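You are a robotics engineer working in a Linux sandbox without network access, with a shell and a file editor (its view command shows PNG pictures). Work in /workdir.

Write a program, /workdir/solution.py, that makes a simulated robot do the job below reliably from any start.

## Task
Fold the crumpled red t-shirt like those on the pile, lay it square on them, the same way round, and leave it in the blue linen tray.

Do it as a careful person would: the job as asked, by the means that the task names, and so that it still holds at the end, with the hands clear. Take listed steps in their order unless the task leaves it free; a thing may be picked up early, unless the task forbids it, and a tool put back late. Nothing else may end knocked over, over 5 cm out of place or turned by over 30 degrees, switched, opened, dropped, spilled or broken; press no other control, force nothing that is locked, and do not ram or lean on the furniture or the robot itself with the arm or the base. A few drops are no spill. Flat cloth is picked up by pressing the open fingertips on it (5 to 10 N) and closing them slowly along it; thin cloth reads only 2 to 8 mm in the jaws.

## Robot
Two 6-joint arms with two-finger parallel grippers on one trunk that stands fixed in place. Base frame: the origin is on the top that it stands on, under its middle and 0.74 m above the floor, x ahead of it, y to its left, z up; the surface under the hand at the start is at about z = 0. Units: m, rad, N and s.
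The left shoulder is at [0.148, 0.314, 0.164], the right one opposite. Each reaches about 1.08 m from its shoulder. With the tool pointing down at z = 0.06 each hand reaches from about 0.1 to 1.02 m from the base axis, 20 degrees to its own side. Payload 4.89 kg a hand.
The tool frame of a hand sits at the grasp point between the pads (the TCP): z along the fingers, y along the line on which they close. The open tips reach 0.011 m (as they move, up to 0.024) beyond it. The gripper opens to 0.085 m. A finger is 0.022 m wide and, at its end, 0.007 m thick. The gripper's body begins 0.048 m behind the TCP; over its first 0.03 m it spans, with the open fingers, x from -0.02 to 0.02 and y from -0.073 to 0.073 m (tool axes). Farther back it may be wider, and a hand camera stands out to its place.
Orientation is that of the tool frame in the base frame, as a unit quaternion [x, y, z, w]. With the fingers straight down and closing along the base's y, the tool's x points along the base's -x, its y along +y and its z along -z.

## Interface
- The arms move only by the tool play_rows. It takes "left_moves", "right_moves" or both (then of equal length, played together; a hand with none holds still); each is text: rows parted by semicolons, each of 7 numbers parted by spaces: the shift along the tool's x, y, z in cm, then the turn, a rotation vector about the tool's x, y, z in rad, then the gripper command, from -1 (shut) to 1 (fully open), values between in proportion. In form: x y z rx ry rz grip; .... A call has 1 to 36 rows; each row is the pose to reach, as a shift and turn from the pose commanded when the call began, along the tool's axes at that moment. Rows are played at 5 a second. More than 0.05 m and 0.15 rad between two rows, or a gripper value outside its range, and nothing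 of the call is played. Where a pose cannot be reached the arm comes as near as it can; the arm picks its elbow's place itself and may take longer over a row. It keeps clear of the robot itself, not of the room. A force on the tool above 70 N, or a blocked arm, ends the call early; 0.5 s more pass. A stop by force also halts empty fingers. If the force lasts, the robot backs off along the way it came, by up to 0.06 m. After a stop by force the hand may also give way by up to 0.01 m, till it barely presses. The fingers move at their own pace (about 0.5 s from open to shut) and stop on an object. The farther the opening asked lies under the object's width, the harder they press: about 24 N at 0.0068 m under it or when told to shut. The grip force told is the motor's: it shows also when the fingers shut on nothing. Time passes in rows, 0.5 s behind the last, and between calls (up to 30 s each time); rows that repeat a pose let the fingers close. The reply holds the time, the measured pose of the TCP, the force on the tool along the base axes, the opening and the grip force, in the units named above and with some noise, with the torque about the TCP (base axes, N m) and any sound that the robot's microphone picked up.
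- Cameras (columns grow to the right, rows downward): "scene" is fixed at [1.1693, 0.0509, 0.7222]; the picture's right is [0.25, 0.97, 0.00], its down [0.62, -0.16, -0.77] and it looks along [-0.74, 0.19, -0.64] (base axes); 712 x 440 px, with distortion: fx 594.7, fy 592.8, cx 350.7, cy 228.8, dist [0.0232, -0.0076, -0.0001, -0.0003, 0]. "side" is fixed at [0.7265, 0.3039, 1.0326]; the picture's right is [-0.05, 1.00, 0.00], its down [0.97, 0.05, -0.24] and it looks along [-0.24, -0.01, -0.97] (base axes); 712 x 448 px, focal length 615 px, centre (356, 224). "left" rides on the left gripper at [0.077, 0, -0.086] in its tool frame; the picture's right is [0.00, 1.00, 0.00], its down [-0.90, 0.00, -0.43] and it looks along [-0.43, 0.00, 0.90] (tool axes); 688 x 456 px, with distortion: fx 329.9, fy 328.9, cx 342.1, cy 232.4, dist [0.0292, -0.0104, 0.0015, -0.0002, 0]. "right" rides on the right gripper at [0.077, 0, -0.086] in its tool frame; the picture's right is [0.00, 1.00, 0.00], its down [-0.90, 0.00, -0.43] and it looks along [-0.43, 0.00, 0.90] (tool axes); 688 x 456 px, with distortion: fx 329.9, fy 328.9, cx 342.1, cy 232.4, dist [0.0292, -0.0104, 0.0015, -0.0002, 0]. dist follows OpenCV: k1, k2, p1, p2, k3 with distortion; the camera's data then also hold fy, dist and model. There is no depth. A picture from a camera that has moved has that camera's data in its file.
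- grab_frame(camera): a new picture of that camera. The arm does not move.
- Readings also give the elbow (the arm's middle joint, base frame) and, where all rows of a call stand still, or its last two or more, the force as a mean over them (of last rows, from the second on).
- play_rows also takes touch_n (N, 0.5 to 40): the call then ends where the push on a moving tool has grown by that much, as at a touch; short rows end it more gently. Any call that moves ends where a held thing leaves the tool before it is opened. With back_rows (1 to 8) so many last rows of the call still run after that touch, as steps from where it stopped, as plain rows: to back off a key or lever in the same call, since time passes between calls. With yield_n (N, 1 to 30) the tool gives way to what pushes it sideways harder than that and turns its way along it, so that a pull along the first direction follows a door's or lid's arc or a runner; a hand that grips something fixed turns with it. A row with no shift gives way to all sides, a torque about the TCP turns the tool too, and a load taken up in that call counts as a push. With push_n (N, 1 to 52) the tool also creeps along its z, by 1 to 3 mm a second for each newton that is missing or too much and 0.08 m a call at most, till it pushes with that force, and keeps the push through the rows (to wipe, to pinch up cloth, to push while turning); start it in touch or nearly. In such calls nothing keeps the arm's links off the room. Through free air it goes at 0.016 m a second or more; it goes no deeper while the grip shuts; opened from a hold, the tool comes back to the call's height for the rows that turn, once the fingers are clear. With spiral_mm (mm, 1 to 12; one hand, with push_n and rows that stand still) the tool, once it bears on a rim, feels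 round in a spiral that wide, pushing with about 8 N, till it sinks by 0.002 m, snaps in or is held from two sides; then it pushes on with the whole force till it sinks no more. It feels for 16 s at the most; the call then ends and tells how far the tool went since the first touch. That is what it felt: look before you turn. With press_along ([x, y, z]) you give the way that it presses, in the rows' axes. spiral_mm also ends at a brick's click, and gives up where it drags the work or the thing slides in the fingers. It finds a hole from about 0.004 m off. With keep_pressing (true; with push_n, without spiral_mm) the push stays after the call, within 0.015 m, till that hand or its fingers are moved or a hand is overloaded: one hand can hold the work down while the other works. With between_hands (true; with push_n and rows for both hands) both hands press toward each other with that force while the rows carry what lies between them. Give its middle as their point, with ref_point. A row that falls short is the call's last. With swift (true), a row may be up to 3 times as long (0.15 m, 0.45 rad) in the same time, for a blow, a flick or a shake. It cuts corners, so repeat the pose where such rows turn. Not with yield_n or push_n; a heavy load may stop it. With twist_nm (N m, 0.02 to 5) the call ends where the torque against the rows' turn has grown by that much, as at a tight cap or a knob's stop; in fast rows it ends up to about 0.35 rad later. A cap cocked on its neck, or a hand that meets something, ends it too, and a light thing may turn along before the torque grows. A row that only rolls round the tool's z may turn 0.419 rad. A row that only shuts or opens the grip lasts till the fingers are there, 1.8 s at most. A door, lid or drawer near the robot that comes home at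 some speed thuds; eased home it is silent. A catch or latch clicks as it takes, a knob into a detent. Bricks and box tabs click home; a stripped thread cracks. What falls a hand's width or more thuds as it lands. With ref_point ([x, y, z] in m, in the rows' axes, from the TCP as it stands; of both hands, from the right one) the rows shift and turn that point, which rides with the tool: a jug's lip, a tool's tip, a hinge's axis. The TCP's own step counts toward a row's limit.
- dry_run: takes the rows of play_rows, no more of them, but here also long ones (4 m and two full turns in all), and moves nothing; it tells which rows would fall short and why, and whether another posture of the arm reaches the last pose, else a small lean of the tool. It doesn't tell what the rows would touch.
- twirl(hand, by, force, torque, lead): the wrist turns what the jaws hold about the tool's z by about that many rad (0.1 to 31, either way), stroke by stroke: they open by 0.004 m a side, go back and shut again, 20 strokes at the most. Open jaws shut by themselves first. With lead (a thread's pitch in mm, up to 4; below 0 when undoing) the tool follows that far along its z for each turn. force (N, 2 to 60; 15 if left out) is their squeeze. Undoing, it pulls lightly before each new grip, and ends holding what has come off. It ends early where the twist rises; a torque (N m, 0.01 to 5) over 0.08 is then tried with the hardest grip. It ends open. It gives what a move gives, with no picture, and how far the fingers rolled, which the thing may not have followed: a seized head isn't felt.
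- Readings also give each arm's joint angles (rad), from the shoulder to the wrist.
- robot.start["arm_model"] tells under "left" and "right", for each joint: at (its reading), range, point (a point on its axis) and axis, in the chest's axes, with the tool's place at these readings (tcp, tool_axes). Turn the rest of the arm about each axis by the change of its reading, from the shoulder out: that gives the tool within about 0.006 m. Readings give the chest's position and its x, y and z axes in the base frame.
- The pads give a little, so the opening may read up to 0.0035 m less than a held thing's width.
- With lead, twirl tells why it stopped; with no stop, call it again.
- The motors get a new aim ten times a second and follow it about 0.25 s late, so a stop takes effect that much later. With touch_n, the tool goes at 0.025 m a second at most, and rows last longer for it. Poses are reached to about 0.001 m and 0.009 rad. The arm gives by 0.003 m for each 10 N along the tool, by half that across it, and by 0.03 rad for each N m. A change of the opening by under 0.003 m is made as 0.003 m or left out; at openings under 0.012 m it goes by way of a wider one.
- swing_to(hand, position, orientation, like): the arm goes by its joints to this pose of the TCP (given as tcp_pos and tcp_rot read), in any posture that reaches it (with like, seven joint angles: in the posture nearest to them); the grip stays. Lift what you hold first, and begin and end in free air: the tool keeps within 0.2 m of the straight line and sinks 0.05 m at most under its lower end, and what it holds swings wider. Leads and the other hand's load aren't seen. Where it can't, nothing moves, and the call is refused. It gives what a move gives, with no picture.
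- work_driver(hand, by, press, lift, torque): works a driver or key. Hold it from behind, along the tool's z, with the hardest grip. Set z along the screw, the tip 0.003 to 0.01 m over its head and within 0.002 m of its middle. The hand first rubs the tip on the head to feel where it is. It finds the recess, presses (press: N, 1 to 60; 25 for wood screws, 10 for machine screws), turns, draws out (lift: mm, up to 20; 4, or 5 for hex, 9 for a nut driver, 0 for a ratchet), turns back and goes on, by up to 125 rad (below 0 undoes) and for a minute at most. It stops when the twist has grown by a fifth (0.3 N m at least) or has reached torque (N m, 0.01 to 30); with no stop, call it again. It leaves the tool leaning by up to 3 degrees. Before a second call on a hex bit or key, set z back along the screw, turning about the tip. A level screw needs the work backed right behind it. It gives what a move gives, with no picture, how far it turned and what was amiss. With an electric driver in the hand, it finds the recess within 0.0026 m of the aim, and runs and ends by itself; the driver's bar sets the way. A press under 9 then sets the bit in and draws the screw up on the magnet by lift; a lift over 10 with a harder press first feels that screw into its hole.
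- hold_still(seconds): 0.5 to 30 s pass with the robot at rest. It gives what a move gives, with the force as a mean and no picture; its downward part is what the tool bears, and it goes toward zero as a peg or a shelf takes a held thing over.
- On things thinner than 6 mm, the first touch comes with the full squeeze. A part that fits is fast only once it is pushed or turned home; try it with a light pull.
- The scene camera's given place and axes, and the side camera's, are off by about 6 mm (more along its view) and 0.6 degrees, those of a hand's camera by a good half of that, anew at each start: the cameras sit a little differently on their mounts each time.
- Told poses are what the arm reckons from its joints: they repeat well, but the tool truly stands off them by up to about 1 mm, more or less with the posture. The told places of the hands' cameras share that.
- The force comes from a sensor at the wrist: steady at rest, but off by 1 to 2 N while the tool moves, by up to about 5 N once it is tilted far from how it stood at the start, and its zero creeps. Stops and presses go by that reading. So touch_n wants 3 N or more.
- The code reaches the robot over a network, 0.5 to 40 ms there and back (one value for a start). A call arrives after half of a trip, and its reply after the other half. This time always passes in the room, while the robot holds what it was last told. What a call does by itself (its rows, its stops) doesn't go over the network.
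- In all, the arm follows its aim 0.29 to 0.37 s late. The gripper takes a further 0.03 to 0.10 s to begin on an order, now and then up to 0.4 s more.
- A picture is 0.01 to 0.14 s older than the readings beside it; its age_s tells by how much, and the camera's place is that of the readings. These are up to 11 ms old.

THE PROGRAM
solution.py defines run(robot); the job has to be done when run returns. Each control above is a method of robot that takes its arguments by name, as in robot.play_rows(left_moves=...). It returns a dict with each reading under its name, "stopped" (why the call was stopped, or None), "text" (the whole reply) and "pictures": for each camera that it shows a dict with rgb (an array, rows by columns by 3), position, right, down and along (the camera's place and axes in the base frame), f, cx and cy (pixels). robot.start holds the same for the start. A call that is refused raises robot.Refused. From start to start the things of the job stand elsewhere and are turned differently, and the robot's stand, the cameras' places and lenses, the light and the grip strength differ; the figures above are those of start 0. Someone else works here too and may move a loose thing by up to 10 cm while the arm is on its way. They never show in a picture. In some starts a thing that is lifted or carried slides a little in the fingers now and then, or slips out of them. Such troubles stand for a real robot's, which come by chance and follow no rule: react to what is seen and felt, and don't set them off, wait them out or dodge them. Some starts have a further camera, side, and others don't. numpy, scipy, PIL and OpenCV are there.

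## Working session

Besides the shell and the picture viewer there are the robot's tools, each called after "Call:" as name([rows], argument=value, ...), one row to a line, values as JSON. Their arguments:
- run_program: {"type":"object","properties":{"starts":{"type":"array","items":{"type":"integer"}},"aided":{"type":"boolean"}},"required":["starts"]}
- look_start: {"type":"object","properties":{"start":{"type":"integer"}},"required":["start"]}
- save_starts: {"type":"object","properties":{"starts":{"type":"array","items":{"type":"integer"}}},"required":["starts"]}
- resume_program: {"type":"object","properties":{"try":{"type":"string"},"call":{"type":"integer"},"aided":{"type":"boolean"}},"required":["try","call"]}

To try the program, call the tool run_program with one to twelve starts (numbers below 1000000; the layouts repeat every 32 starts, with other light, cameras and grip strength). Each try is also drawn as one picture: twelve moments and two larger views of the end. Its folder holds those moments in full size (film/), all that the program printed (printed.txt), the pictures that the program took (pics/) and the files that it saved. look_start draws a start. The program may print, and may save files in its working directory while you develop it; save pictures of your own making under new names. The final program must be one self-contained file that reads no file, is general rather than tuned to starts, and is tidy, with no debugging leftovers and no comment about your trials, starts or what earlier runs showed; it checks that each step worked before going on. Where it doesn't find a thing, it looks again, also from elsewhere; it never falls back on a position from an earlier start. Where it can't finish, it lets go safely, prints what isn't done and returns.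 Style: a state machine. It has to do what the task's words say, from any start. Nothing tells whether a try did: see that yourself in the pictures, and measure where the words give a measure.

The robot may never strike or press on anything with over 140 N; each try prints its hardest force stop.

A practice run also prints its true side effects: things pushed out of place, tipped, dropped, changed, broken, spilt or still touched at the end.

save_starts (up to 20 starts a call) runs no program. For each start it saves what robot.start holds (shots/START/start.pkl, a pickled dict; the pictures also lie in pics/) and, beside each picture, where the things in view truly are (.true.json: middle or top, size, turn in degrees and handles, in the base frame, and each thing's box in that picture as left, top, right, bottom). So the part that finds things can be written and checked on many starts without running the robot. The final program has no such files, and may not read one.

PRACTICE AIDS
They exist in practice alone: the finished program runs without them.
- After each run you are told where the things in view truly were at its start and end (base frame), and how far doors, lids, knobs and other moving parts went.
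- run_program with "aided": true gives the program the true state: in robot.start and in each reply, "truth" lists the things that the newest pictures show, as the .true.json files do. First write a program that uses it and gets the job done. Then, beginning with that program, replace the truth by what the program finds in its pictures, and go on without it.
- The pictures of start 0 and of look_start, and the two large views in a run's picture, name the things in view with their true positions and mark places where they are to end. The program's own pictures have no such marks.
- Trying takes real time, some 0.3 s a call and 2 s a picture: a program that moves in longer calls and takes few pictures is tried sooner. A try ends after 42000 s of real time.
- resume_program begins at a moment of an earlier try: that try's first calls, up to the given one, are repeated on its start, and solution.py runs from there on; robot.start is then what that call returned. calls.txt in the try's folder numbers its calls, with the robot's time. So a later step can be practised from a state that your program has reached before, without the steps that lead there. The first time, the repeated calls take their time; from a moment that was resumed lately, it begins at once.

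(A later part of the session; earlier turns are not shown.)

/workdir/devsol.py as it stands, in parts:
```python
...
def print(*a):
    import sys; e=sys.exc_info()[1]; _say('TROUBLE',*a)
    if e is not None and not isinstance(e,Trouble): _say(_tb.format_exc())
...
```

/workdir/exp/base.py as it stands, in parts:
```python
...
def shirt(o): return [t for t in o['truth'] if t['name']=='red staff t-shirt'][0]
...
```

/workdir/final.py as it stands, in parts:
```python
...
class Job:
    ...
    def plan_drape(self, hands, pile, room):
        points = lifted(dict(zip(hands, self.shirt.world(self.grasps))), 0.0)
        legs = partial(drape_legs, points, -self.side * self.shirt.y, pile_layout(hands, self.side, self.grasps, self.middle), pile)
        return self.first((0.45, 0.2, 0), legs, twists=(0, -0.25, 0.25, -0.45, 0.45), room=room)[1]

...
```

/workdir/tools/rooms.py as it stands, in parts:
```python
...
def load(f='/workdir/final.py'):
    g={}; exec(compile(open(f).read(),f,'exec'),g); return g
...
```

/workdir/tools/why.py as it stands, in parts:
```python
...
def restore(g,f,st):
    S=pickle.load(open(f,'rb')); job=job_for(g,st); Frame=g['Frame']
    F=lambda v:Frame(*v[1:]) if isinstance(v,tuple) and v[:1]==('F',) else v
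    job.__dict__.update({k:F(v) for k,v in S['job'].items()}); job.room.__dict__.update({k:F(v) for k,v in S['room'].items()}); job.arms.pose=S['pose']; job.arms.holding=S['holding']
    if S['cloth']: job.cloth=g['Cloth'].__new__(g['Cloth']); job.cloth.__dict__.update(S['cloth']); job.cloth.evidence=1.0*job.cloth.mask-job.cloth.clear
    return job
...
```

```bash
cd /workdir; ls runs | tail -12; cat tools/ms.py | head -40; for r in runs/013_start7 runs/013_start8 runs/013_start11 runs/013_start13; do echo $r; awk '/STATE fold_side/,/STATE fetch_tray/' $r/log.txt | cut -c1-190 | grep -v "edge from" | tail -28; done
```

```text
009_start21
009_start3
010_start12
011_start3
012_start0
012_start21
012_start3
012_start7
013_start11
013_start13
013_start7
013_start8
# ms.py runs... : the half folded shirt at its last measure, in the shirt's frame, with grasps and truth
import sys,glob,re,pickle,cv2,numpy as np
sys.path.insert(0,'/workdir'); import final as F
out=[]
for run in sys.argv[1:]:
  for st in sorted(glob.glob(run+'/s*_fetch_tray.pkl')):
    J=pickle.load(open(st,'rb'))['job']; fr=F.Frame(*J['shirt'][1:]); n=int(st.split('/')[-1][1:4]); side=J['side']
    fs=[f for f in sorted(glob.glob(run+'/r*_measure*.jpg')) if n-6<int(f.split('/')[-1][1:4])<=n]; res=0.00095
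    x,y=np.meshgrid(np.arange(0.70,0.24,-res),np.arange(0.18,-0.28,-res),indexing='ij'); P=fr.world(np.stack([x,side*y],-1)); best=None
    for f in fs:
        pic,clear=pickle.load(open(f[:-4]+'.pkl','rb')); im=cv2.imread(f); clear=cv2.imdecode(clear,0)
        px,d=F.project(pic,np.dstack([P,np.full(x.shape,0.012)]).astype(np.float32)); px=px.astype(np.float32)
        k=cv2.remap(clear,px,None,0); o=cv2.remap(im,px,None,cv2.INTER_CUBIC); sc=k.mean()-0.3*np.linalg.norm(np.array(pic['position'])-[*fr.world([0.47,0]),0])
        if best is None or sc>best[0]: best=sc,o
    o=best[1].astype('f4'); red=o[...,2]>1.4*o[...,1]; o=(255*np.clip(o/np.median(o[...,2][red])*0.72,0,1)**1.3).astype('u1')
    to=lambda p:np.round(np.c_[(0.18-side*p[:,1])/res,(0.70-p[:,0])/res]).astype(np.int32)
    cv2.polylines(o,[to(F.folded_outline(side,0.282))],True,(0,255,255),1)
    for p in to(np.array(J['grasps'])): cv2.circle(o,tuple(map(int,p)),5,(0,255,0),1)
    for p in to(fr.local(J['laid'])): cv2.circle(o,tuple(map(int,p)),5,(255,255,0),1)
    log=open(run+'/log.txt').read(); m=[m for m in re.finditer(r'#(\d+) +truth open \S+ neck (\[.*?\]) own (\[\[.*?\]\])',log) if int(m[1])<=n]
    if m:
        q=fr.local([eval(m[-1][2])]+eval(m[-1][3])); print(run,side,'grasps',np.round(J['grasps'],3).tolist(),'truth',q.round(3).tolist())
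        for p in to(q): cv2.circle(o,tuple(map(int,p)),3,(255,0,255),-1)
    cv2.putText(o,run.split('/')[-1],(4,16),0,0.55,(0,0,255),2); out.append(o)
out+=[out[0]*0]*(-len(out)%4)
cv2.imwrite('/workdir/view/o.jpg',np.vstack([np.hstack(out[i:i+4]) for i in range(0,len(out),4)]),[1,88])
runs/013_start7
 6057s t= 93.5 #50 STATE fold_side
 6057s t= 93.5 #50   straight (0.521,0.191,-121.7) side 1
 6089s t= 98.1 #51   play  | [0.695, 0.08, 0.025] F[-0.4, -0.1, 3.6] g0.0423 | [0.557, -0.379, 0.026] F[-0.6, 0.1, 0.8] g0.0423
 6358s t=105.4 #52   play  | [0.695, 0.08, 0.027] F[-1.2, 0.3, 5.2] g0.0053 | [0.557, -0.379, 0.028] F[-0.3, -0.3, 2.5] g0.0068
 6458s t=107.9 #54   play  | [0.606, 0.135, 0.033] F[-0.1, -0.3, 1.5] g0.0048 | [0.26, -0.192, 0.032] F[0.4, -0.9, 2.5] g0.0068
 6518s t=109.6 #56   play  | [0.606, 0.135, 0.144] F[-0.2, -0.3, -0.2] g0.0428 | [0.259, -0.192, 0.143] F[-0.9, -0.4, 0.1] g0.0428
 6518s t=109.6 #56 STATE fold_hem
 6527s t=112.1 #57   play  | [0.3, 0.073, 0.578] F[-0.1, 0.2, -0.2] g0.0852 | [0.3, -0.378, 0.578] F[-0.2, 0.0, 0.1] g0.0852
 6529s t=112.1 #58     truth open 0.66 neck [0.199, -0.357, 0.002] own [[0.362, 0.299, 0.009], [0.612, 0.14, 0.024], [0.249, -0.204, 0.018], [0.177, -0.219, 0.007]] top 0.035
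 6532s t=112.1 #59   cloth area 0.220 hidden 0.0020 up False letters False at [0.344, -0.048]
 6539s t=114.1 #60   play  | [0.346, 0.302, 0.578] F[0.2, 0.0, 0.2] g0.0852 | [0.346, -0.149, 0.58] F[0.0, -0.4, -0.1] g0.0852
 6544s t=114.1 #62   cloth area 0.223 hidden 0.0001 up False letters False at [0.34, -0.055]
 6544s t=114.1 #62   match (0.539,0.192,-122.4) iou 0.906
 6544s t=114.1 #62   squared (0.530,0.189,-122.3) side 1
 6580s t=118.0 #63   play  | [0.362, 0.287, 0.027] F[-0.1, -0.5, 3.9] g0.0432 | [0.632, 0.125, 0.028] F[-0.2, -0.5, 0.4] g0.0423
 6913s t=125.4 #64   play  | [0.362, 0.286, 0.029] F[-0.4, -1.7, 5.0] g0.0065 | [0.632, 0.126, 0.029] F[-1.0, -0.8, 2.8] g0.006
 7059s t=128.9 #66   play  | [0.086, -0.145, 0.036] F[1.5, -0.7, 3.5] g0.0027 | [0.34, -0.32, 0.038] F[-0.8, 1.3, 6.7] g0.0041
 7118s t=130.4 #68   play  | [0.086, -0.146, 0.145] F[0.9, -0.9, 0.6] g0.0428 | [0.338, -0.319, 0.147] F[-0.8, -0.3, 0.2] g0.042
 7118s t=130.4 #68 STATE measure
 7146s t=132.9 #69   play  | [0.299, -0.007, 0.449] F[-0.1, -0.4, 0.3] g0.0848 | [0.3, -0.38, 0.449] F[-0.2, 0.6, -1.0] g0.0852
 7148s t=132.9 #70     truth open 0.35 neck [0.209, -0.345, 0.002] own [[0.072, -0.143, 0.045], [0.292, -0.337, 0.029], [0.254, -0.192, 0.016], [0.184, -0.208, 0.005]] top 0.052
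 7150s t=132.9 #71   cloth area 0.120 hidden 0.0014 up False letters False at [0.261, -0.172]
 7156s t=135.0 #72   play  | [0.305, 0.239, 0.58] F[0.1, 0.0, 0.5] g0.0848 | [0.306, -0.212, 0.579] F[-0.3, -0.2, 0.0] g0.0852
 7159s t=135.0 #74   cloth area 0.119 hidden 0.0000 up False letters False at [0.262, -0.175]
 7160s t=135.0 #74   match (0.552,0.179,-124.4) iou 0.898
 7160s t=135.0 #74   squared (0.544,0.197,-122.9) side 1
 7160s t=135.0 #74 STATE fetch_tray
runs/013_start8
 6654s t=116.2 #60 STATE fold_side
 6654s t=116.2 #60   straight (0.515,0.255,-110.6) side 1
 6681s t=119.9 #61   play  | [0.72, 0.167, 0.024] F[-0.3, 0.1, 2.6] g0.0432 | [0.652, -0.311, 0.025] F[0.6, -0.1, 2.4] g0.0424
 6995s t=127.4 #62   play  | [0.719, 0.167, 0.026] F[-1.1, 0.1, 5.4] g0.006 | [0.652, -0.31, 0.027] F[-0.6, 0.3, 4.9] g0.0028
 7092s t=130.0 #64   play  | [0.59, 0.217, 0.032] F[0.5, -0.2, 2.1] g0.0036 | [0.329, -0.189, 0.034] F[1.5, 0.0, 2.8] g0.0028
 7131s t=131.6 #66   play  | [0.59, 0.216, 0.144] F[-0.4, 0.2, 0.2] g0.0428 | [0.328, -0.188, 0.143] F[0.1, 0.2, 0.2] g0.0428
 7131s t=131.6 #66 STATE fold_hem
 7139s t=133.5 #67   play  | [0.3, 0.082, 0.58] F[-0.1, 0.8, 0.2] g0.0852 | [0.3, -0.369, 0.579] F[-0.3, -0.1, 0.5] g0.0852
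 7141s t=133.5 #68     truth open 0.68 neck [0.288, -0.342, 0.002] own [[0.349, 0.345, 0.004], [0.607, 0.224, 0.008], [0.326, -0.2, 0.024], [0.233, -0.204, 0.006]] top 0.029
 7143s t=133.5 #69   cloth area 0.233 hidden 0.0019 up False letters False at [0.383, -0.023]
 7150s t=135.6 #70   play  | [0.367, 0.314, 0.58] F[0.0, 0.1, -0.2] g0.0852 | [0.366, -0.138, 0.579] F[0.3, 0.3, 0.4] g0.0852
 7154s t=135.6 #72   cloth area 0.234 hidden 0.0000 up False letters False at [0.384, -0.02]
 7154s t=135.6 #72   match (0.544,0.260,-112.3) iou 0.926
 7154s t=135.6 #72   squared (0.527,0.254,-110.7) side 1
 7179s t=139.6 #73   play  | [0.356, 0.324, 0.027] F[-0.9, -0.7, 0.9] g0.0428 | [0.642, 0.21, 0.029] F[0.5, -0.2, 0.7] g0.0428
 7461s t=147.1 #74   play  | [0.356, 0.324, 0.028] F[0.8, -0.9, 3.4] g0.0052 | [0.642, 0.21, 0.03] F[0.5, 0.0, 1.2] g0.0068
 7597s t=150.7 #76   play  | [0.159, -0.18, 0.038] F[-0.7, 0.2, 2.7] g0.0052 | [0.44, -0.28, 0.041] F[1.3, 1.1, 1.6] g0.0064
 7655s t=152.3 #78   play  | [0.16, -0.182, 0.148] F[-0.5, 0.1, -0.1] g0.0432 | [0.442, -0.281, 0.148] F[0.7, 0.4, -0.3] g0.0424
 7655s t=152.3 #78 STATE measure
 7676s t=154.6 #79   play  | [0.299, -0.008, 0.451] F[-0.8, -0.4, 0.1] g0.0852 | [0.302, -0.378, 0.45] F[0.1, -0.4, 0.2] g0.0852
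 7677s t=154.6 #80     truth open 0.37 neck [0.293, -0.327, 0.002] own [[0.151, -0.174, 0.022], [0.395, -0.289, 0.024], [0.325, -0.19, 0.017], [0.24, -0.19, 0.005]] top 0.041
 7679s t=154.6 #81   cloth area 0.126 hidden 0.0000 up False letters False at [0.337, -0.147]
 7679s t=154.6 #81   match (0.557,0.256,-113.8) iou 0.934
 7679s t=154.6 #81   squared (0.542,0.267,-111.8) side 1
 7679s t=154.6 #81 STATE fetch_tray
runs/013_start11
 7400s t=140.8 #73 STATE fold_side
 7400s t=140.8 #73   straight (0.831,-0.311,-177.7) side -1
 7433s t=144.9 #74   play  | [0.787, -0.121, 0.027] F[0.8, 0.1, 2.4] g0.0424 | [0.311, 0.012, 0.029] F[-0.5, 1.3, 1.3] g0.0424
 7583s t=149.1 #75   play  | [0.787, -0.121, 0.028] F[0.8, -0.9, 3.6] g0.0036 | [0.311, 0.012, 0.03] F[-0.1, 1.9, 0.1] g0.0028
 7688s t=151.9 #77   play  | [0.789, -0.187, 0.031] F[0.5, 0.3, 2.5] g0.0032 | [0.331, -0.365, 0.033] F[1.4, 2.4, 3.8] g0.0028
 7733s t=153.4 #79   play  | [0.789, -0.188, 0.142] F[1.1, 0.0, 0.8] g0.0424 | [0.33, -0.365, 0.142] F[0.6, 0.8, -0.4] g0.0432
 7733s t=153.4 #79 STATE fold_hem
 7753s t=156.5 #80   play  | [0.372, -0.023, 0.579] F[1.6, 0.0, 0.5] g0.0852 | [0.375, -0.476, 0.58] F[-0.1, 0.5, 0.3] g0.0852
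 7755s t=156.5 #81     truth open 0.66 neck [0.19, -0.338, 0.002] own [[0.796, -0.162, 0.011], [0.846, -0.54, 0.004], [0.308, -0.449, 0.001], [0.312, -0.381, 0.022]] top 0.035
 7756s t=156.5 #82   cloth area 0.220 hidden 0.0000 up False letters False at [0.509, -0.355]
 7756s t=156.5 #82   match (0.819,-0.296,-176.3) iou 0.917
 7756s t=156.5 #82   squared (0.830,-0.301,-176.6) side -1
 7814s t=161.3 #83   play  | [0.788, -0.172, 0.03] F[1.6, 0.3, 4.7] g0.0428 | [0.814, -0.501, 0.025] F[0.7, 0.9, 2.5] g0.0424
 7905s t=164.2 #84   play  | [0.788, -0.172, 0.031] F[-0.8, -0.5, 6.6] g0.0032 | [0.814, -0.501, 0.026] F[-0.6, 1.8, 4.6] g0.0032
 8025s t=167.6 #86   play  | [0.316, -0.216, 0.036] F[1.4, -0.3, 2.6] g0.0028 | [0.335, -0.53, 0.038] F[1.2, 1.2, 2.1] g0.0032
 8074s t=169.1 #88   play  | [0.315, -0.216, 0.148] F[1.3, 0.1, -0.1] g0.0432 | [0.334, -0.532, 0.148] F[-0.1, 0.1, -0.4] g0.0424
 8074s t=169.1 #88 STATE measure
 8092s t=170.9 #89   play  | [0.323, -0.063, 0.449] F[0.5, -0.5, 0.3] g0.0848 | [0.324, -0.436, 0.449] F[-0.4, 1.1, 0.4] g0.0852
 8093s t=170.9 #90     truth open 0.39 neck [0.194, -0.335, 0.002] own [[0.334, -0.191, 0.042], [0.351, -0.572, 0.016], [0.311, -0.449, 0.001], [0.314, -0.384, 0.015]] top 0.054
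 8095s t=170.9 #91   cloth area 0.130 hidden 0.0004 up False letters False at [0.378, -0.37]
 8095s t=170.9 #91   match (0.832,-0.311,-177.7) iou 0.967
 8095s t=170.9 #91   squared (0.832,-0.306,-177.1) side -1
 8095s t=170.9 #91 STATE fetch_tray
runs/013_start13
 8346s t=178.9 #89 STATE fold_side
 8346s t=178.9 #89   straight (0.525,0.214,-123.9) side 1
 8372s t=183.3 #90   play  | [0.68, 0.093, 0.024] F[0.9, -0.7, 1.0] g0.0422 | [0.55, -0.358, 0.028] F[0.5, 0.2, -0.7] g0.0419
 8609s t=191.7 #91   play  | [0.68, 0.093, 0.026] F[-0.9, -0.3, 4.2] g0.0069 | [0.55, -0.358, 0.028] F[0.8, -0.1, 1.5] g0.0033
 8688s t=194.4 #93   play  | [0.611, 0.143, 0.033] F[0.8, -0.8, 1.6] g0.004 | [0.245, -0.15, 0.034] F[1.4, -0.5, 2.0] g0.0033
 8724s t=195.9 #95   play  | [0.612, 0.144, 0.144] F[0.6, -0.7, -0.8] g0.0429 | [0.244, -0.151, 0.141] F[0.4, 0.4, -0.5] g0.0422
 8724s t=195.9 #95 STATE fold_hem
 8736s t=198.4 #96   play  | [0.301, 0.109, 0.579] F[1.0, -1.2, -1.6] g0.0851 | [0.3, -0.34, 0.58] F[0.8, 0.3, 0.3] g0.0848
 8738s t=198.4 #97     truth open 0.66 neck [0.187, -0.316, 0.002] own [[0.384, 0.343, 0.012], [0.613, 0.145, 0.016], [0.233, -0.155, 0.018], [0.197, -0.195, 0.007]] top 0.042
 8740s t=198.4 #98   cloth area 0.218 hidden 0.0017 up False letters False at [0.344, -0.015]
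 8749s t=200.4 #99   play  | [0.347, 0.319, 0.579] F[0.8, -1.3, -0.8] g0.0851 | [0.346, -0.134, 0.58] F[1.0, -0.2, 0.8] g0.0848
 8753s t=200.4 #101   cloth area 0.223 hidden 0.0002 up False letters False at [0.339, -0.02]
 8753s t=200.4 #101   match (0.546,0.216,-124.8) iou 0.885
 8753s t=200.4 #101   squared (0.535,0.210,-125.1) side 1
 8786s t=204.3 #102   play  | [0.376, 0.31, 0.027] F[0.7, -0.3, 1.4] g0.0432 | [0.637, 0.139, 0.027] F[0.3, 0.4, 3.5] g0.0429
 9060s t=211.6 #103   play  | [0.376, 0.31, 0.028] F[1.3, -0.6, 3.4] g0.0083 | [0.637, 0.139, 0.029] F[0.0, -1.1, 5.5] g0.0083
 9197s t=215.1 #105   play  | [0.079, -0.112, 0.039] F[2.7, 0.5, 4.1] g0.0043 | [0.316, -0.29, 0.037] F[1.5, 1.8, 4.8] g0.0036
 9257s t=216.8 #107   play  | [0.079, -0.112, 0.147] F[2.2, -0.1, 0.9] g0.0422 | [0.315, -0.29, 0.148] F[0.4, 0.2, -1.0] g0.0422
 9257s t=216.8 #107 STATE measure
 9283s t=219.2 #108   play  | [0.3, 0.03, 0.45] F[0.8, -1.1, -1.1] g0.0851 | [0.302, -0.34, 0.45] F[1.4, -0.1, 0.2] g0.0851
 9284s t=219.2 #109     truth open 0.34 neck [0.198, -0.299, 0.002] own [[0.077, -0.087, 0.027], [0.289, -0.283, 0.039], [0.241, -0.137, 0.013], [0.208, -0.18, 0.005]] top 0.056
 9286s t=219.2 #110   cloth area 0.113 hidden 0.0008 up False letters False at [0.254, -0.138]
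 9294s t=221.3 #111   play  | [0.301, 0.256, 0.58] F[0.9, -1.3, -0.9] g0.0851 | [0.302, -0.197, 0.58] F[1.6, -0.2, 0.2] g0.0851
 9296s t=221.3 #113   cloth area 0.114 hidden 0.0000 up False letters False at [0.252, -0.138]
 9296s t=221.3 #113   match (0.551,0.210,-126.0) iou 0.855
 9296s t=221.3 #113   squared (0.542,0.232,-124.3) side 1
 9296s t=221.3 #113 STATE fetch_tray
```

```bash
cd /workdir; rm -f view/o.jpg; python3 tools/ms.py runs/013_start7 runs/013_start8 runs/013_start11 runs/013_start13; ls view
```

```text
runs/013_start7 1 grasps [[0.559, 0.111], [0.338, 0.112]] truth [[0.637, 0.014], [0.542, -0.211], [0.585, 0.079], [0.484, -0.032], [0.535, -0.082]]
runs/013_start8 1 grasps [[0.56, 0.112], [0.324, 0.116]] truth [[0.644, -0.011], [0.554, -0.2], [0.57, 0.07], [0.505, -0.032], [0.536, -0.111]]
runs/013_start11 -1 grasps [[0.519, -0.111], [0.316, -0.108]] truth [[0.639, -0.002], [0.492, -0.139], [0.494, 0.242], [0.527, 0.117], [0.521, 0.052]]
runs/013_start13 1 grasps [[0.573, 0.11], [0.345, 0.111]] truth [[0.633, 0.016], [0.526, -0.204], [0.568, 0.082], [0.474, -0.04], [0.529, -0.043]]
a.jpg
o.jpg
o.png
ov_scene0.jpg
ov_scene1.jpg
ov_side0.jpg
ov_side1.jpg
p.jpg
```

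View /workdir/view/o.jpg

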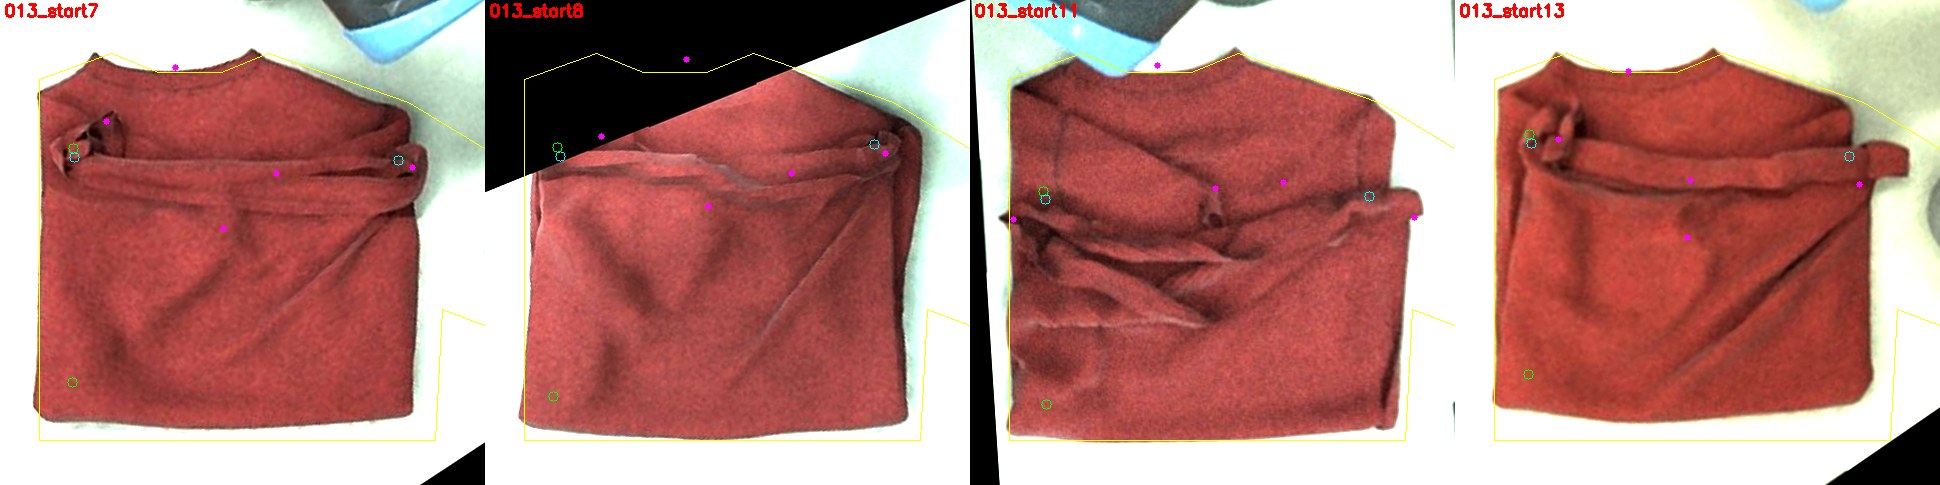

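```bash
cd /workdir; rm -f view/o.jpg; python3 tools/pk.py runs/012_start0 runs/012_start21 runs/012_start3 runs/013_start7 runs/013_start8 runs/013_start11 runs/013_start13; python3 - <<'E'
import pickle,glob,numpy as np
for r in ['013_start7','013_start8','013_start11','013_start13']:
    for st in ('fold_hem','measure'):
        S=pickle.load(open(sorted(glob.glob(f'/workdir/runs/{r}/s*_{st}.pkl'))[0],'rb')); print(r,st,{h:np.round(p,2).tolist() for h,p in S['pose'].items()},round(S['job']['shirt'][2],2))
E
```

```text
runs/012_start0 corners [[-0.161, -0.104], [0.168, -0.134], [0.201, 0.121], [-0.154, 0.153]] neck [-0.166  0.029] own [[-0.119, -0.09], [-0.062, -0.011], [-0.021, -0.046], [0.002, 0.033]] top 0.083
runs/012_start21 corners [[-0.156, 0.14], [-0.16, -0.139], [0.164, -0.132], [0.177, 0.125]] neck [-0.157  0.017] own [[-0.161, -0.126], [-0.106, -0.028], [-0.015, -0.046], [-0.006, 0.069]] top 0.082
runs/012_start3 corners [[-0.11, 0.144], [-0.157, -0.135], [0.19, -0.123], [0.182, 0.129]] neck [-0.15  -0.011] own [[-0.099, 0.046], [-0.098, 0.143], [0.008, -0.049], [-0.04, 0.092]] top 0.085
runs/013_start7 corners [[-0.133, 0.134], [-0.15, -0.114], [0.196, -0.109], [0.172, 0.144]] neck [-0.126  0.01 ] own [[-0.085, -0.026], [-0.1, 0.11], [-0.02, -0.045], [-0.02, 0.077]] top 0.1
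runs/013_start8 corners [[-0.161, -0.106], [0.17, -0.111], [0.175, 0.134], [-0.164, 0.126]] neck [-0.163 -0.003] own [[-0.102, -0.034], [-0.095, 0.116], [-0.048, -0.012], [-0.038, 0.104]] top 0.087
runs/013_start11 corners [[-0.158, 0.134], [-0.136, -0.134], [0.173, -0.149], [0.255, 0.116]] neck [-0.154  0.011] own [[0.092, 0.002], [0.128, -0.019], [-0.02, -0.035], [-0.047, 0.014]] top 0.089
runs/013_start13 corners [[-0.119, 0.144], [-0.132, -0.116], [0.201, -0.123], [0.173, 0.142]] neck [-0.137  0.026] own [[0.114, 0.061], [0.108, -0.078], [0.001, -0.028], [-0.007, 0.059]] top 0.1
013_start7 fold_hem {'left': [0.61, 0.14, 0.12, 0.75, -0.0, 0.0, 0.0], 'right': [0.25, -0.2, 0.12, 0.75, -0.3, -0.0, 0.0]} -2.12
013_start7 measure {'left': [0.08, -0.16, 0.13, -0.59, 0.0, -0.6, 0.0], 'right': [0.33, -0.32, 0.13, -0.59, -0.0, -0.3, 0.0]} -2.13
013_start8 fold_hem {'left': [0.59, 0.22, 0.12, 0.99, 0.0, 0.0, 0.0], 'right': [0.33, -0.19, 0.12, -2.14, -0.0, -0.0, 0.0]} -1.93
013_start8 measure {'left': [0.16, -0.19, 0.13, -0.34, -0.0, -0.31, 0.0], 'right': [0.44, -0.29, 0.13, -0.34, 0.0, -0.3, 0.0]} -1.93
013_start11 fold_hem {'left': [0.8, -0.19, 0.12, 0.36, 0.3, -0.29, 0.0], 'right': [0.32, -0.37, 0.12, 0.35, -0.3, 0.0, 0.0]} -3.1
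013_start11 measure {'left': [0.31, -0.22, 0.13, 1.61, -0.3, 0.0, 0.0], 'right': [0.33, -0.53, 0.13, -1.53, -0.0, -0.3, 0.0]} -3.08
013_start13 fold_hem {'left': [0.61, 0.14, 0.12, 0.67, 0.0, -0.0, 0.0], 'right': [0.24, -0.15, 0.12, 0.68, -0.3, 0.0, 0.0]} -2.16
013_start13 measure {'left': [0.07, -0.11, 0.13, -0.64, -0.3, -0.31, 0.0], 'right': [0.31, -0.29, 0.13, -0.64, 0.01, -0.3, 0.0]} -2.18
```

View /workdir/view/o.jpg

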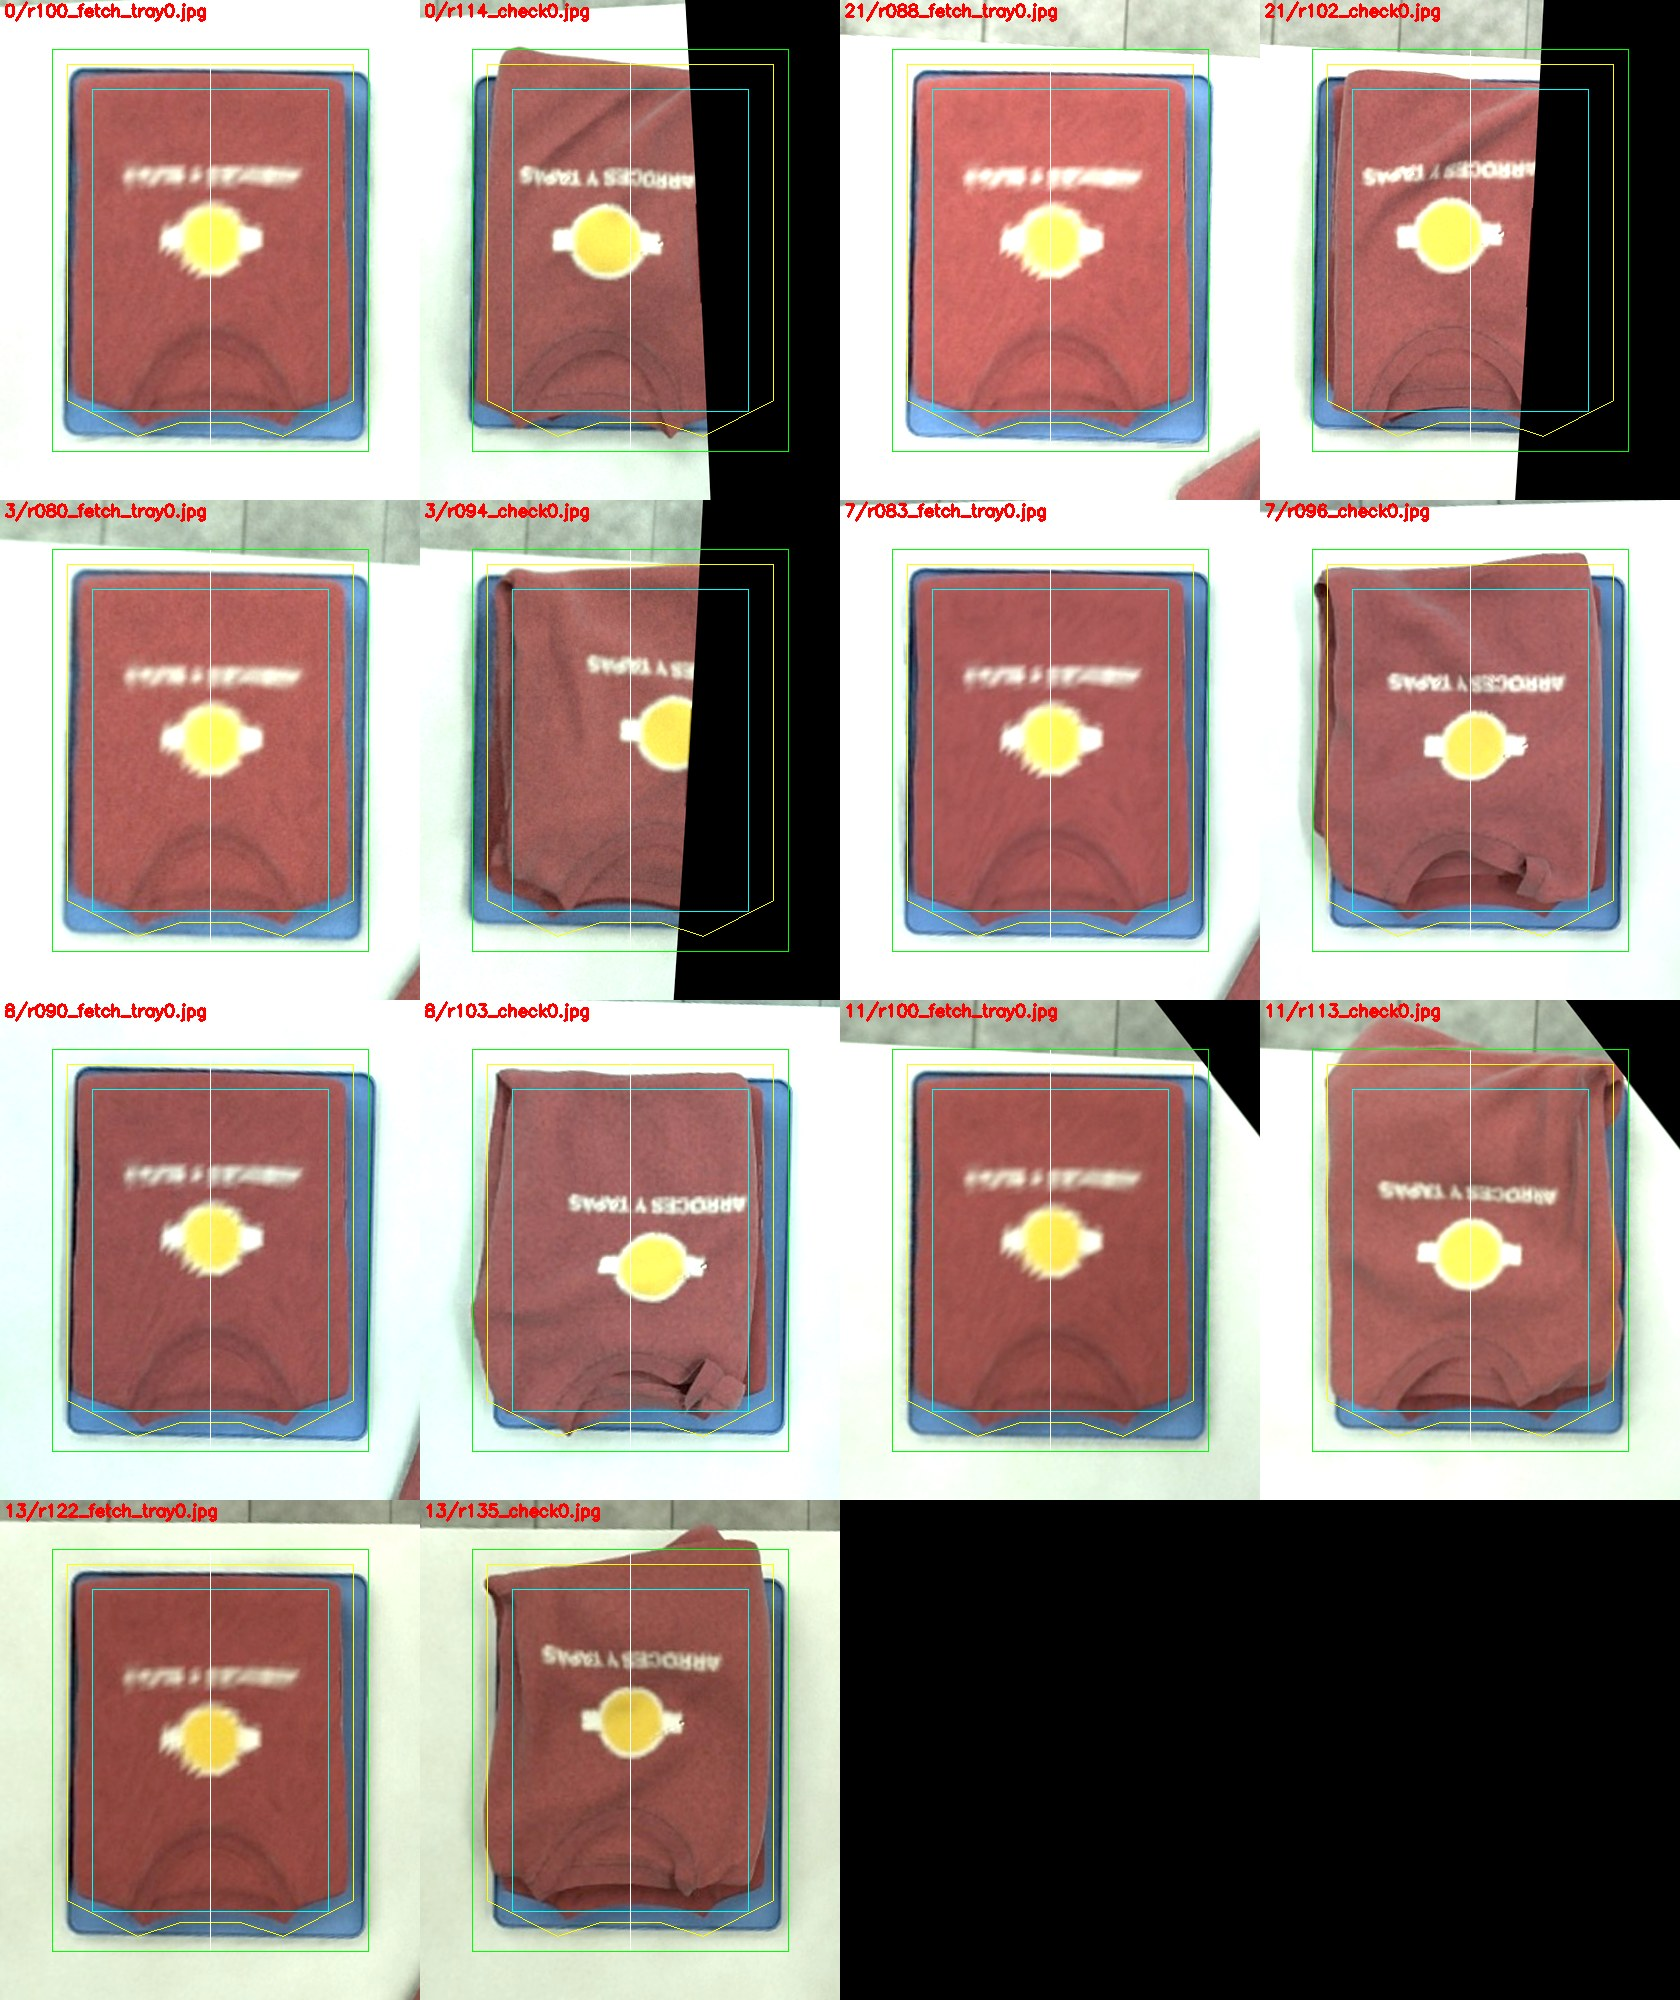

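```bash
cd /workdir; cat tools/replay.py; cat /tmp/q.py | head -30
```

```text
import sys,pickle,numpy as np,math
from scipy.spatial.transform import Rotation as R
sys.path.insert(0,'/workdir/tools'); from rooms import load
np.set_printoptions(precision=3,suppress=True,linewidth=200)
H=('left','right')
class Stub:
    class Refused(Exception): pass
    def __init__(s,g,S,st,taut):
        s.g=g; s.taut=taut; s.start=pickle.load(open(f'/workdir/shots/{st%32}/start.pkl','rb')); s.calls=[]
        s.R={h:g['attitude'](S['pose'][h][None])[0] for h in H}; s.p={h:S['at'][3*k:3*k+3] for k,h in enumerate(H)}; s.gr={h:S['pose'][h][6] for h in H}; s.start.update(s.reply())
    def reply(s,stop=None):
        o=dict(stopped=stop,text='')
        for h in H: o[h+'_tcp_pos']=s.p[h].tolist(); o[h+'_tcp_rot']=s.R[h].as_quat().tolist(); o[h+'_finger_gap']=max(0.003,(s.gr[h]+1)*0.0425); o[h+'_force']=[0,0,0]
        return o
    def play_rows(s,**k):
        P={};Q={}
        for h in H:
            if h+'_moves' in k:
                r=np.array([[float(x) for x in l.split()] for l in k[h+'_moves'].split(';')]); P[h]=s.p[h]+s.R[h].apply(r[:,:3]/100); Q[h]=s.R[h]*R.from_rotvec(r[:,3:6]); s.gr[h]=r[-1,6]
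        n=-1; stop=None
        if 'touch_n' in k and len(P)==2:
            d=np.linalg.norm(P['left']-P['right'],axis=1)
            if d.max()>s.taut: n=int(np.argmax(d>s.taut)); stop='touch'
        s.calls.append((P,Q,k))
        for h in P: s.p[h]=P[h][n]; s.R[h]=Q[h][n]
        return s.reply(stop)
def restore(g,f,st,taut=9):
    S=pickle.load(open(f,'rb')); r=Stub(g,S,st,taut); job=g['Job'](r)
    F=lambda v:g['Frame'](*v[1:]) if isinstance(v,tuple) and v[:1]==('F',) else v
    job.__dict__.update({k:F(v) for k,v in S['job'].items()}); job.room.__dict__.update({k:F(v) for k,v in S['room'].items()})
    job.arms.pose=S['pose']; job.arms.holding=S['holding']; job.arms.read(r.start)
    if S['cloth']: job.cloth=g['Cloth'].__new__(g['Cloth']); job.cloth.__dict__.update(S['cloth']); job.cloth.evidence=1.0*job.cloth.mask-job.cloth.clear
    return job,r,S
if __name__=='__main__':
    g=load(); ns={}; exec(open('/workdir/exp/base.py').read(),ns)
    job,r,S=restore(g,sys.argv[1],int(sys.argv[2]),float(sys.argv[3])); getattr(job,S['state'])()
    P,Q,k=r.calls[int(sys.argv[4])]; print([a for a in k if 'moves' not in a])
    for i in range(len(P['left'])):
        t={h:P[h][i]+Q[h][i].apply([0,0,0.022]) for h in H}; q={h:ns['arm'](h,P[h][i],Q[h][i])[2] for h in H}
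        print(i+1,P['left'][i],P['right'][i],f"{np.linalg.norm(t['left']-t['right']):.3f}",' | '.join(' '.join(f'{v:5.2f}' for v in q[h].values()) for h in H))
    print(list(q['left']))
import sys,glob; sys.path.insert(0,'/workdir/tools'); from replay import *
g=load()
for r in ('7','8','11','13'):
    f=sorted(glob.glob(f'/workdir/runs/013_start{r}/s*_drape.pkl'))[0]
    job=restore(g,f,int(r))[0]; legs=job.plan_drape(job.carriers,job.pile,job.room); print(r,job.carriers,job.side,np.degrees(job.shirt.angle))
    for k,l in enumerate(legs): print('  ',k,np.round(l.poses[-1],2).tolist())
```

```bash
cd /workdir; cat > /tmp/q.py <<'E'
import sys,glob; sys.path.insert(0,'/workdir/tools'); from replay import *
g=load()
for r in ('013_start7','013_start8','013_start11','013_start13'):
    f=sorted(glob.glob(f'/workdir/runs/{r}/s*_drape.pkl'))[0]
    job=restore(g,f,int(r.split('start')[1]))[0]; legs=job.plan_drape(job.carriers,job.pile,job.room); print(r,job.carriers,job.side,round(np.degrees(job.shirt.angle)), 'pile',job.pile.origin)
    for k,l in enumerate(legs): print('  ',k,np.round(l.poses[-1],2).tolist())
E
time python3 /tmp/q.py; for r in runs/013_start7 runs/013_start8 runs/013_start11 runs/013_start13 runs/012_start0 runs/012_start21 runs/012_start3; do echo $r; awk '/STATE drape/,/STATE check/' $r/log.txt | cut -c1-170 | grep "play"; done
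```

```text
013_start7 ('right', 'left') 1 -123 pile [0.536 0.19 ]
   0 [[0.48, -0.16, 0.01, 1.44, 0.0, 0.45, 0.4], [0.36, -0.35, 0.01, 1.44, 0.0, 0.45, 0.4]]
   1 [[0.37, -0.09, 0.17, 1.44, 0.0, 0.45, -1.0], [0.25, -0.28, 0.17, 1.44, 0.0, 0.45, -1.0]]
   2 [[0.68, 0.25, 0.55, 0.36, 0.3, -0.3, -1.0], [0.45, 0.27, 0.55, 0.36, 0.6, 0.6, -1.0]]
   3 [[0.68, 0.31, 0.06, 0.36, 0.0, -0.45, -1.0], [0.45, 0.33, 0.06, 0.36, 0.2, -0.45, -1.0]]
   4 [[0.68, 0.33, 0.17, 0.36, 0.0, -0.3, -0.45], [0.45, 0.35, 0.17, 0.36, 0.3, 0.0, -0.45]]
013_start8 ('right', 'left') 1 -112 pile [0.534 0.255]
   0 [[0.55, -0.09, 0.01, 1.62, 0.0, 0.45, 0.4], [0.46, -0.31, 0.01, 1.62, 0.0, 0.45, 0.4]]
   1 [[0.44, -0.04, 0.17, 1.62, 0.0, 0.45, -1.0], [0.35, -0.26, 0.17, 1.62, 0.0, 0.45, -1.0]]
   2 [[0.68, 0.33, 0.55, 0.42, 0.3, -0.3, -1.0], [0.44, 0.33, 0.55, 0.42, 0.6, 0.6, -1.0]]
   3 [[0.68, 0.38, 0.06, 0.42, 0.0, -0.2, -1.0], [0.43, 0.39, 0.06, 0.42, 0.2, -0.2, -1.0]]
   4 [[0.68, 0.4, 0.17, 0.42, 0.0, -0.3, -0.45], [0.43, 0.41, 0.17, 0.42, 0.3, 0.3, -0.45]]
013_start11 ('right', 'left') -1 -177 pile [0.652 0.126]
   0 [[0.51, -0.19, 0.01, -0.21, 0.0, -0.45, 0.4], [0.31, -0.19, 0.01, 0.04, 0.0, -0.45, 0.4]]
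   1 [[0.52, -0.31, 0.17, -0.21, 0.0, -0.45, -1.0], [0.31, -0.32, 0.17, 0.04, 0.0, -0.45, -1.0]]
   2 [[0.81, 0.07, 0.55, -0.13, 0.6, -0.6, -1.0], [0.6, 0.04, 0.55, 0.12, 0.6, 0.0, -1.0]]
   3 [[0.81, 0.01, 0.06, -0.13, 0.2, 0.45, -1.0], [0.6, -0.01, 0.06, 0.12, 0.4, 0.45, -1.0]]
   4 [[0.81, -0.01, 0.17, -0.13, 0.3, 0.3, -0.45], [0.6, -0.03, 0.17, 0.12, 0.3, 0.6, -0.45]]
013_start13 ('right', 'left') 1 -124 pile [0.559 0.239]
   0 [[0.46, -0.13, 0.01, 1.22, 0.0, 0.45, 0.4], [0.33, -0.32, 0.01, 1.42, 0.0, 0.45, 0.4]]
   1 [[0.36, -0.06, 0.17, 1.22, 0.0, 0.45, -1.0], [0.23, -0.25, 0.17, 1.42, 0.0, 0.45, -1.0]]
   2 [[0.7, 0.31, 0.55, 0.19, 0.3, -0.3, -1.0], [0.46, 0.32, 0.55, 0.39, 0.6, 0.6, -1.0]]
   3 [[0.7, 0.36, 0.06, 0.19, 0.2, -0.2, -1.0], [0.46, 0.38, 0.06, 0.39, 0.4, -0.2, -1.0]]
   4 [[0.7, 0.38, 0.17, 0.19, 0.0, -0.3, -0.45], [0.46, 0.4, 0.17, 0.39, 0.3, 0.0, -0.45]]
runs/013_start7
 7310s t=163.7 #84   play  | [0.484, -0.168, 0.035] F[0.4, -0.9, 1.1] g0.0597 | [0.366, -0.347, 0.032] F[-0.5, 0.2, 3.1] g0.06
 7679s t=171.2 #85   play  | [0.46, -0.164, 0.029] F[0.3, -1.4, 8.1] g0.0065 | [0.341, -0.344, 0.027] F[-1.6, 0.8, 13.0] g0.0071
 7747s t=172.9 #87   play  | [0.379, -0.094, 0.186] F[0.4, -2.0, -0.4] g0.0032 | [0.256, -0.278, 0.184] F[0.2, 0.5, -0.4] g0.006
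 7911s t=177.9 #90   play  | [0.671, 0.257, 0.574] F[-2.9, 0.7, -0.1] g0.0027 | [0.442, 0.258, 0.569] F[2.8, 0.6, -2.5] g0.0056
 8089s t=182.8 #92   play  | [0.68, 0.318, 0.081] F[-1.5, 0.2, 1.8] g0.0027 | [0.443, 0.337, 0.081] F[1.4, -3.0, 0.4] g0.0044
 8162s t=184.9 #94   play  | [0.679, 0.334, 0.192] F[-0.1, 0.7, 0.2] g0.0236 | [0.444, 0.347, 0.191] F[-0.1, -0.9, -1.1] g0.0236
runs/013_start8
 7834s t=188.0 #91   play  | [0.564, -0.088, 0.034] F[0.5, 0.0, 0.1] g0.0592 | [0.472, -0.302, 0.032] F[0.1, 1.3, 1.2] g0.0596
 7933s t=191.0 #92   play  | [0.54, -0.09, 0.026] F[0.1, -0.1, 6.0] g0.0016 | [0.448, -0.304, 0.025] F[0.0, 0.9, 5.2] g0.0036
 7999s t=192.8 #94   play  | [0.446, -0.038, 0.187] F[0.1, -0.2, -0.3] g0.0016 | [0.354, -0.258, 0.188] F[0.1, 0.6, -0.7] g0.0036
 8144s t=197.9 #97   play  | [0.676, 0.328, 0.573] F[-1.5, 0.7, 0.3] g0.0016 | [0.429, 0.32, 0.566] F[1.0, -0.2, -0.1] g0.0036
 8320s t=202.9 #99   play  | [0.68, 0.385, 0.083] F[-1.1, 0.1, 0.7] g0.0016 | [0.427, 0.393, 0.083] F[1.4, -1.2, 1.0] g0.0032
 8384s t=205.1 #101   play  | [0.678, 0.408, 0.192] F[-0.6, 0.3, -0.3] g0.0236 | [0.431, 0.402, 0.19] F[0.4, -0.3, 0.5] g0.0232
runs/013_start11
 8206s t=195.3 #101   play  | [0.512, -0.177, 0.032] F[1.6, 0.6, 0.2] g0.06 | [0.305, -0.184, 0.032] F[0.5, -0.5, 1.7] g0.0596
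 8471s t=202.7 #102   play  | [0.506, -0.202, 0.028] F[-0.5, 0.1, 10.3] g0.0084 | [0.307, -0.208, 0.026] F[-0.3, 2.5, 8.3] g0.0072
 8530s t=204.4 #104   play  | [0.518, -0.304, 0.184] F[0.7, 0.7, -0.7] g0.0072 | [0.313, -0.312, 0.187] F[1.5, 0.6, -1.5] g0.0036
 8686s t=209.2 #107   play  | [0.799, 0.081, 0.569] F[-3.6, -0.3, 1.7] g0.0072 | [0.588, 0.038, 0.571] F[3.8, 1.7, 0.4] g0.0036
 8880s t=214.2 #109   play  | [0.808, 0.002, 0.08] F[-2.8, 0.8, 3.5] g0.0068 | [0.594, -0.022, 0.08] F[2.0, 3.9, 4.3] g0.0036
 8957s t=217.0 #111   play  | [0.807, -0.014, 0.19] F[-0.5, -0.3, 0.9] g0.0228 | [0.597, -0.047, 0.187] F[-0.1, 1.9, 2.4] g0.0236
runs/013_start13
 9492s t=255.9 #123   play  | [0.468, -0.136, 0.034] F[2.2, 0.0, 2.0] g0.0597 | [0.341, -0.317, 0.033] F[0.8, 0.1, 0.7] g0.0601
 9929s t=263.5 #124   play  | [0.445, -0.129, 0.029] F[0.2, -1.1, 10.5] g0.0079 | [0.319, -0.314, 0.026] F[3.5, -1.1, 8.6] g0.0076
10002s t=265.1 #126   play  | [0.364, -0.062, 0.186] F[1.9, -0.6, 1.2] g0.0073 | [0.235, -0.248, 0.187] F[1.4, 0.2, -0.2] g0.005
10219s t=270.2 #129   play  | [0.691, 0.312, 0.572] F[-2.1, -1.3, -2.1] g0.0069 | [0.456, 0.305, 0.566] F[3.6, -0.7, -0.4] g0.0043
10476s t=275.1 #131   play  | [0.695, 0.364, 0.084] F[-2.3, -3.7, 3.4] g0.0076 | [0.453, 0.377, 0.081] F[2.9, -0.9, -1.6] g0.0043
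10563s t=277.0 #133   play  | [0.697, 0.388, 0.19] F[1.5, -1.6, -1.2] g0.0238 | [0.453, 0.393, 0.191] F[0.1, 0.5, -0.3] g0.0231
runs/012_start0
 4594s t=205.1 #101   play  | [0.349, 0.066, 0.036] F[-0.5, -1.6, 0.5] g0.0598 | [0.134, -0.045, 0.034] F[-0.4, -0.3, 0.9] g0.0595
 4731s t=208.9 #102   play  | [0.364, 0.046, 0.03] F[0.1, -1.6, 8.4] g0.0084 | [0.147, -0.066, 0.028] F[-0.4, -1.2, 8.7] g0.0046
 4807s t=210.9 #104   play  | [0.405, -0.045, 0.185] F[-1.2, -1.3, -0.6] g0.0073 | [0.187, -0.163, 0.186] F[-0.2, -0.1, -1.7] g0.0046
 4974s t=215.9 #107   play  | [0.673, 0.227, 0.575] F[-3.2, -1.6, 0.7] g0.0066 | [0.416, 0.223, 0.571] F[0.9, 1.3, 1.1] g0.0038
 5159s t=220.9 #109   play  | [0.682, 0.176, 0.081] F[-2.1, 1.7, 1.5] g0.0066 | [0.423, 0.192, 0.081] F[2.5, 1.3, 1.9] g0.0038
 5222s t=222.9 #111   play  | [0.678, 0.159, 0.192] F[0.3, 0.3, 0.2] g0.0241 | [0.418, 0.172, 0.191] F[-0.2, 0.6, 0.9] g0.0241
runs/012_start21
 3759s t=173.3 #89   play  | [0.368, -0.002, 0.033] F[-0.6, -0.2, 1.5] g0.0604 | [0.149, -0.116, 0.034] F[-0.7, 0.3, 3.8] g0.0604
 3861s t=176.2 #90   play  | [0.379, -0.024, 0.028] F[-0.3, -0.3, 12.0] g0.0084 | [0.163, -0.136, 0.028] F[-1.7, 3.0, 12.3] g0.0072
 3925s t=177.9 #92   play  | [0.427, -0.116, 0.185] F[-2.0, -0.4, 0.5] g0.0072 | [0.205, -0.232, 0.186] F[1.7, 1.2, 0.5] g0.0068
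 4087s t=182.5 #95   play  | [0.765, 0.08, 0.567] F[-4.4, -1.8, 1.5] g0.0068 | [0.51, 0.049, 0.57] F[2.8, 0.4, -1.0] g0.006
 4346s t=187.3 #97   play  | [0.778, 0.026, 0.081] F[-1.3, 1.3, 1.9] g0.0064 | [0.513, 0.01, 0.081] F[0.9, 1.3, 1.0] g0.006
 4403s t=189.2 #99   play  | [0.776, 0.008, 0.19] F[-0.7, 0.3, -0.4] g0.0236 | [0.513, -0.009, 0.191] F[-0.3, -0.7, -0.4] g0.024
runs/012_start3
 3424s t=158.5 #81   play  | [0.523, -0.139, 0.035] F[-1.1, 0.0, -0.5] g0.0601 | [0.408, -0.343, 0.034] F[-0.3, -0.3, 0.6] g0.0596
 3543s t=161.9 #82   play  | [0.502, -0.127, 0.03] F[-1.5, 1.0, 8.4] g0.0088 | [0.388, -0.328, 0.029] F[-0.5, 0.7, 13.3] g0.0076
 3612s t=163.6 #84   play  | [0.416, -0.072, 0.185] F[-0.9, -0.6, -1.7] g0.0071 | [0.296, -0.28, 0.184] F[0.8, 0.6, 0.8] g0.0061
 3771s t=168.7 #87   play  | [0.764, 0.289, 0.57] F[-3.7, -1.1, -0.9] g0.0063 | [0.514, 0.253, 0.567] F[3.5, -2.4, -2.5] g0.0061
 3972s t=173.8 #89   play  | [0.769, 0.323, 0.081] F[-2.7, -2.4, 4.9] g0.0067 | [0.511, 0.307, 0.077] F[1.5, -1.8, 2.7] g0.0053
 4034s t=176.0 #91   play  | [0.768, 0.342, 0.19] F[0.2, 0.0, -0.5] g0.0229 | [0.506, 0.321, 0.189] F[-1.3, -1.6, 1.2] g0.0231
real	0m17.575s
user	0m31.150s
sys	0m0.600s
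```

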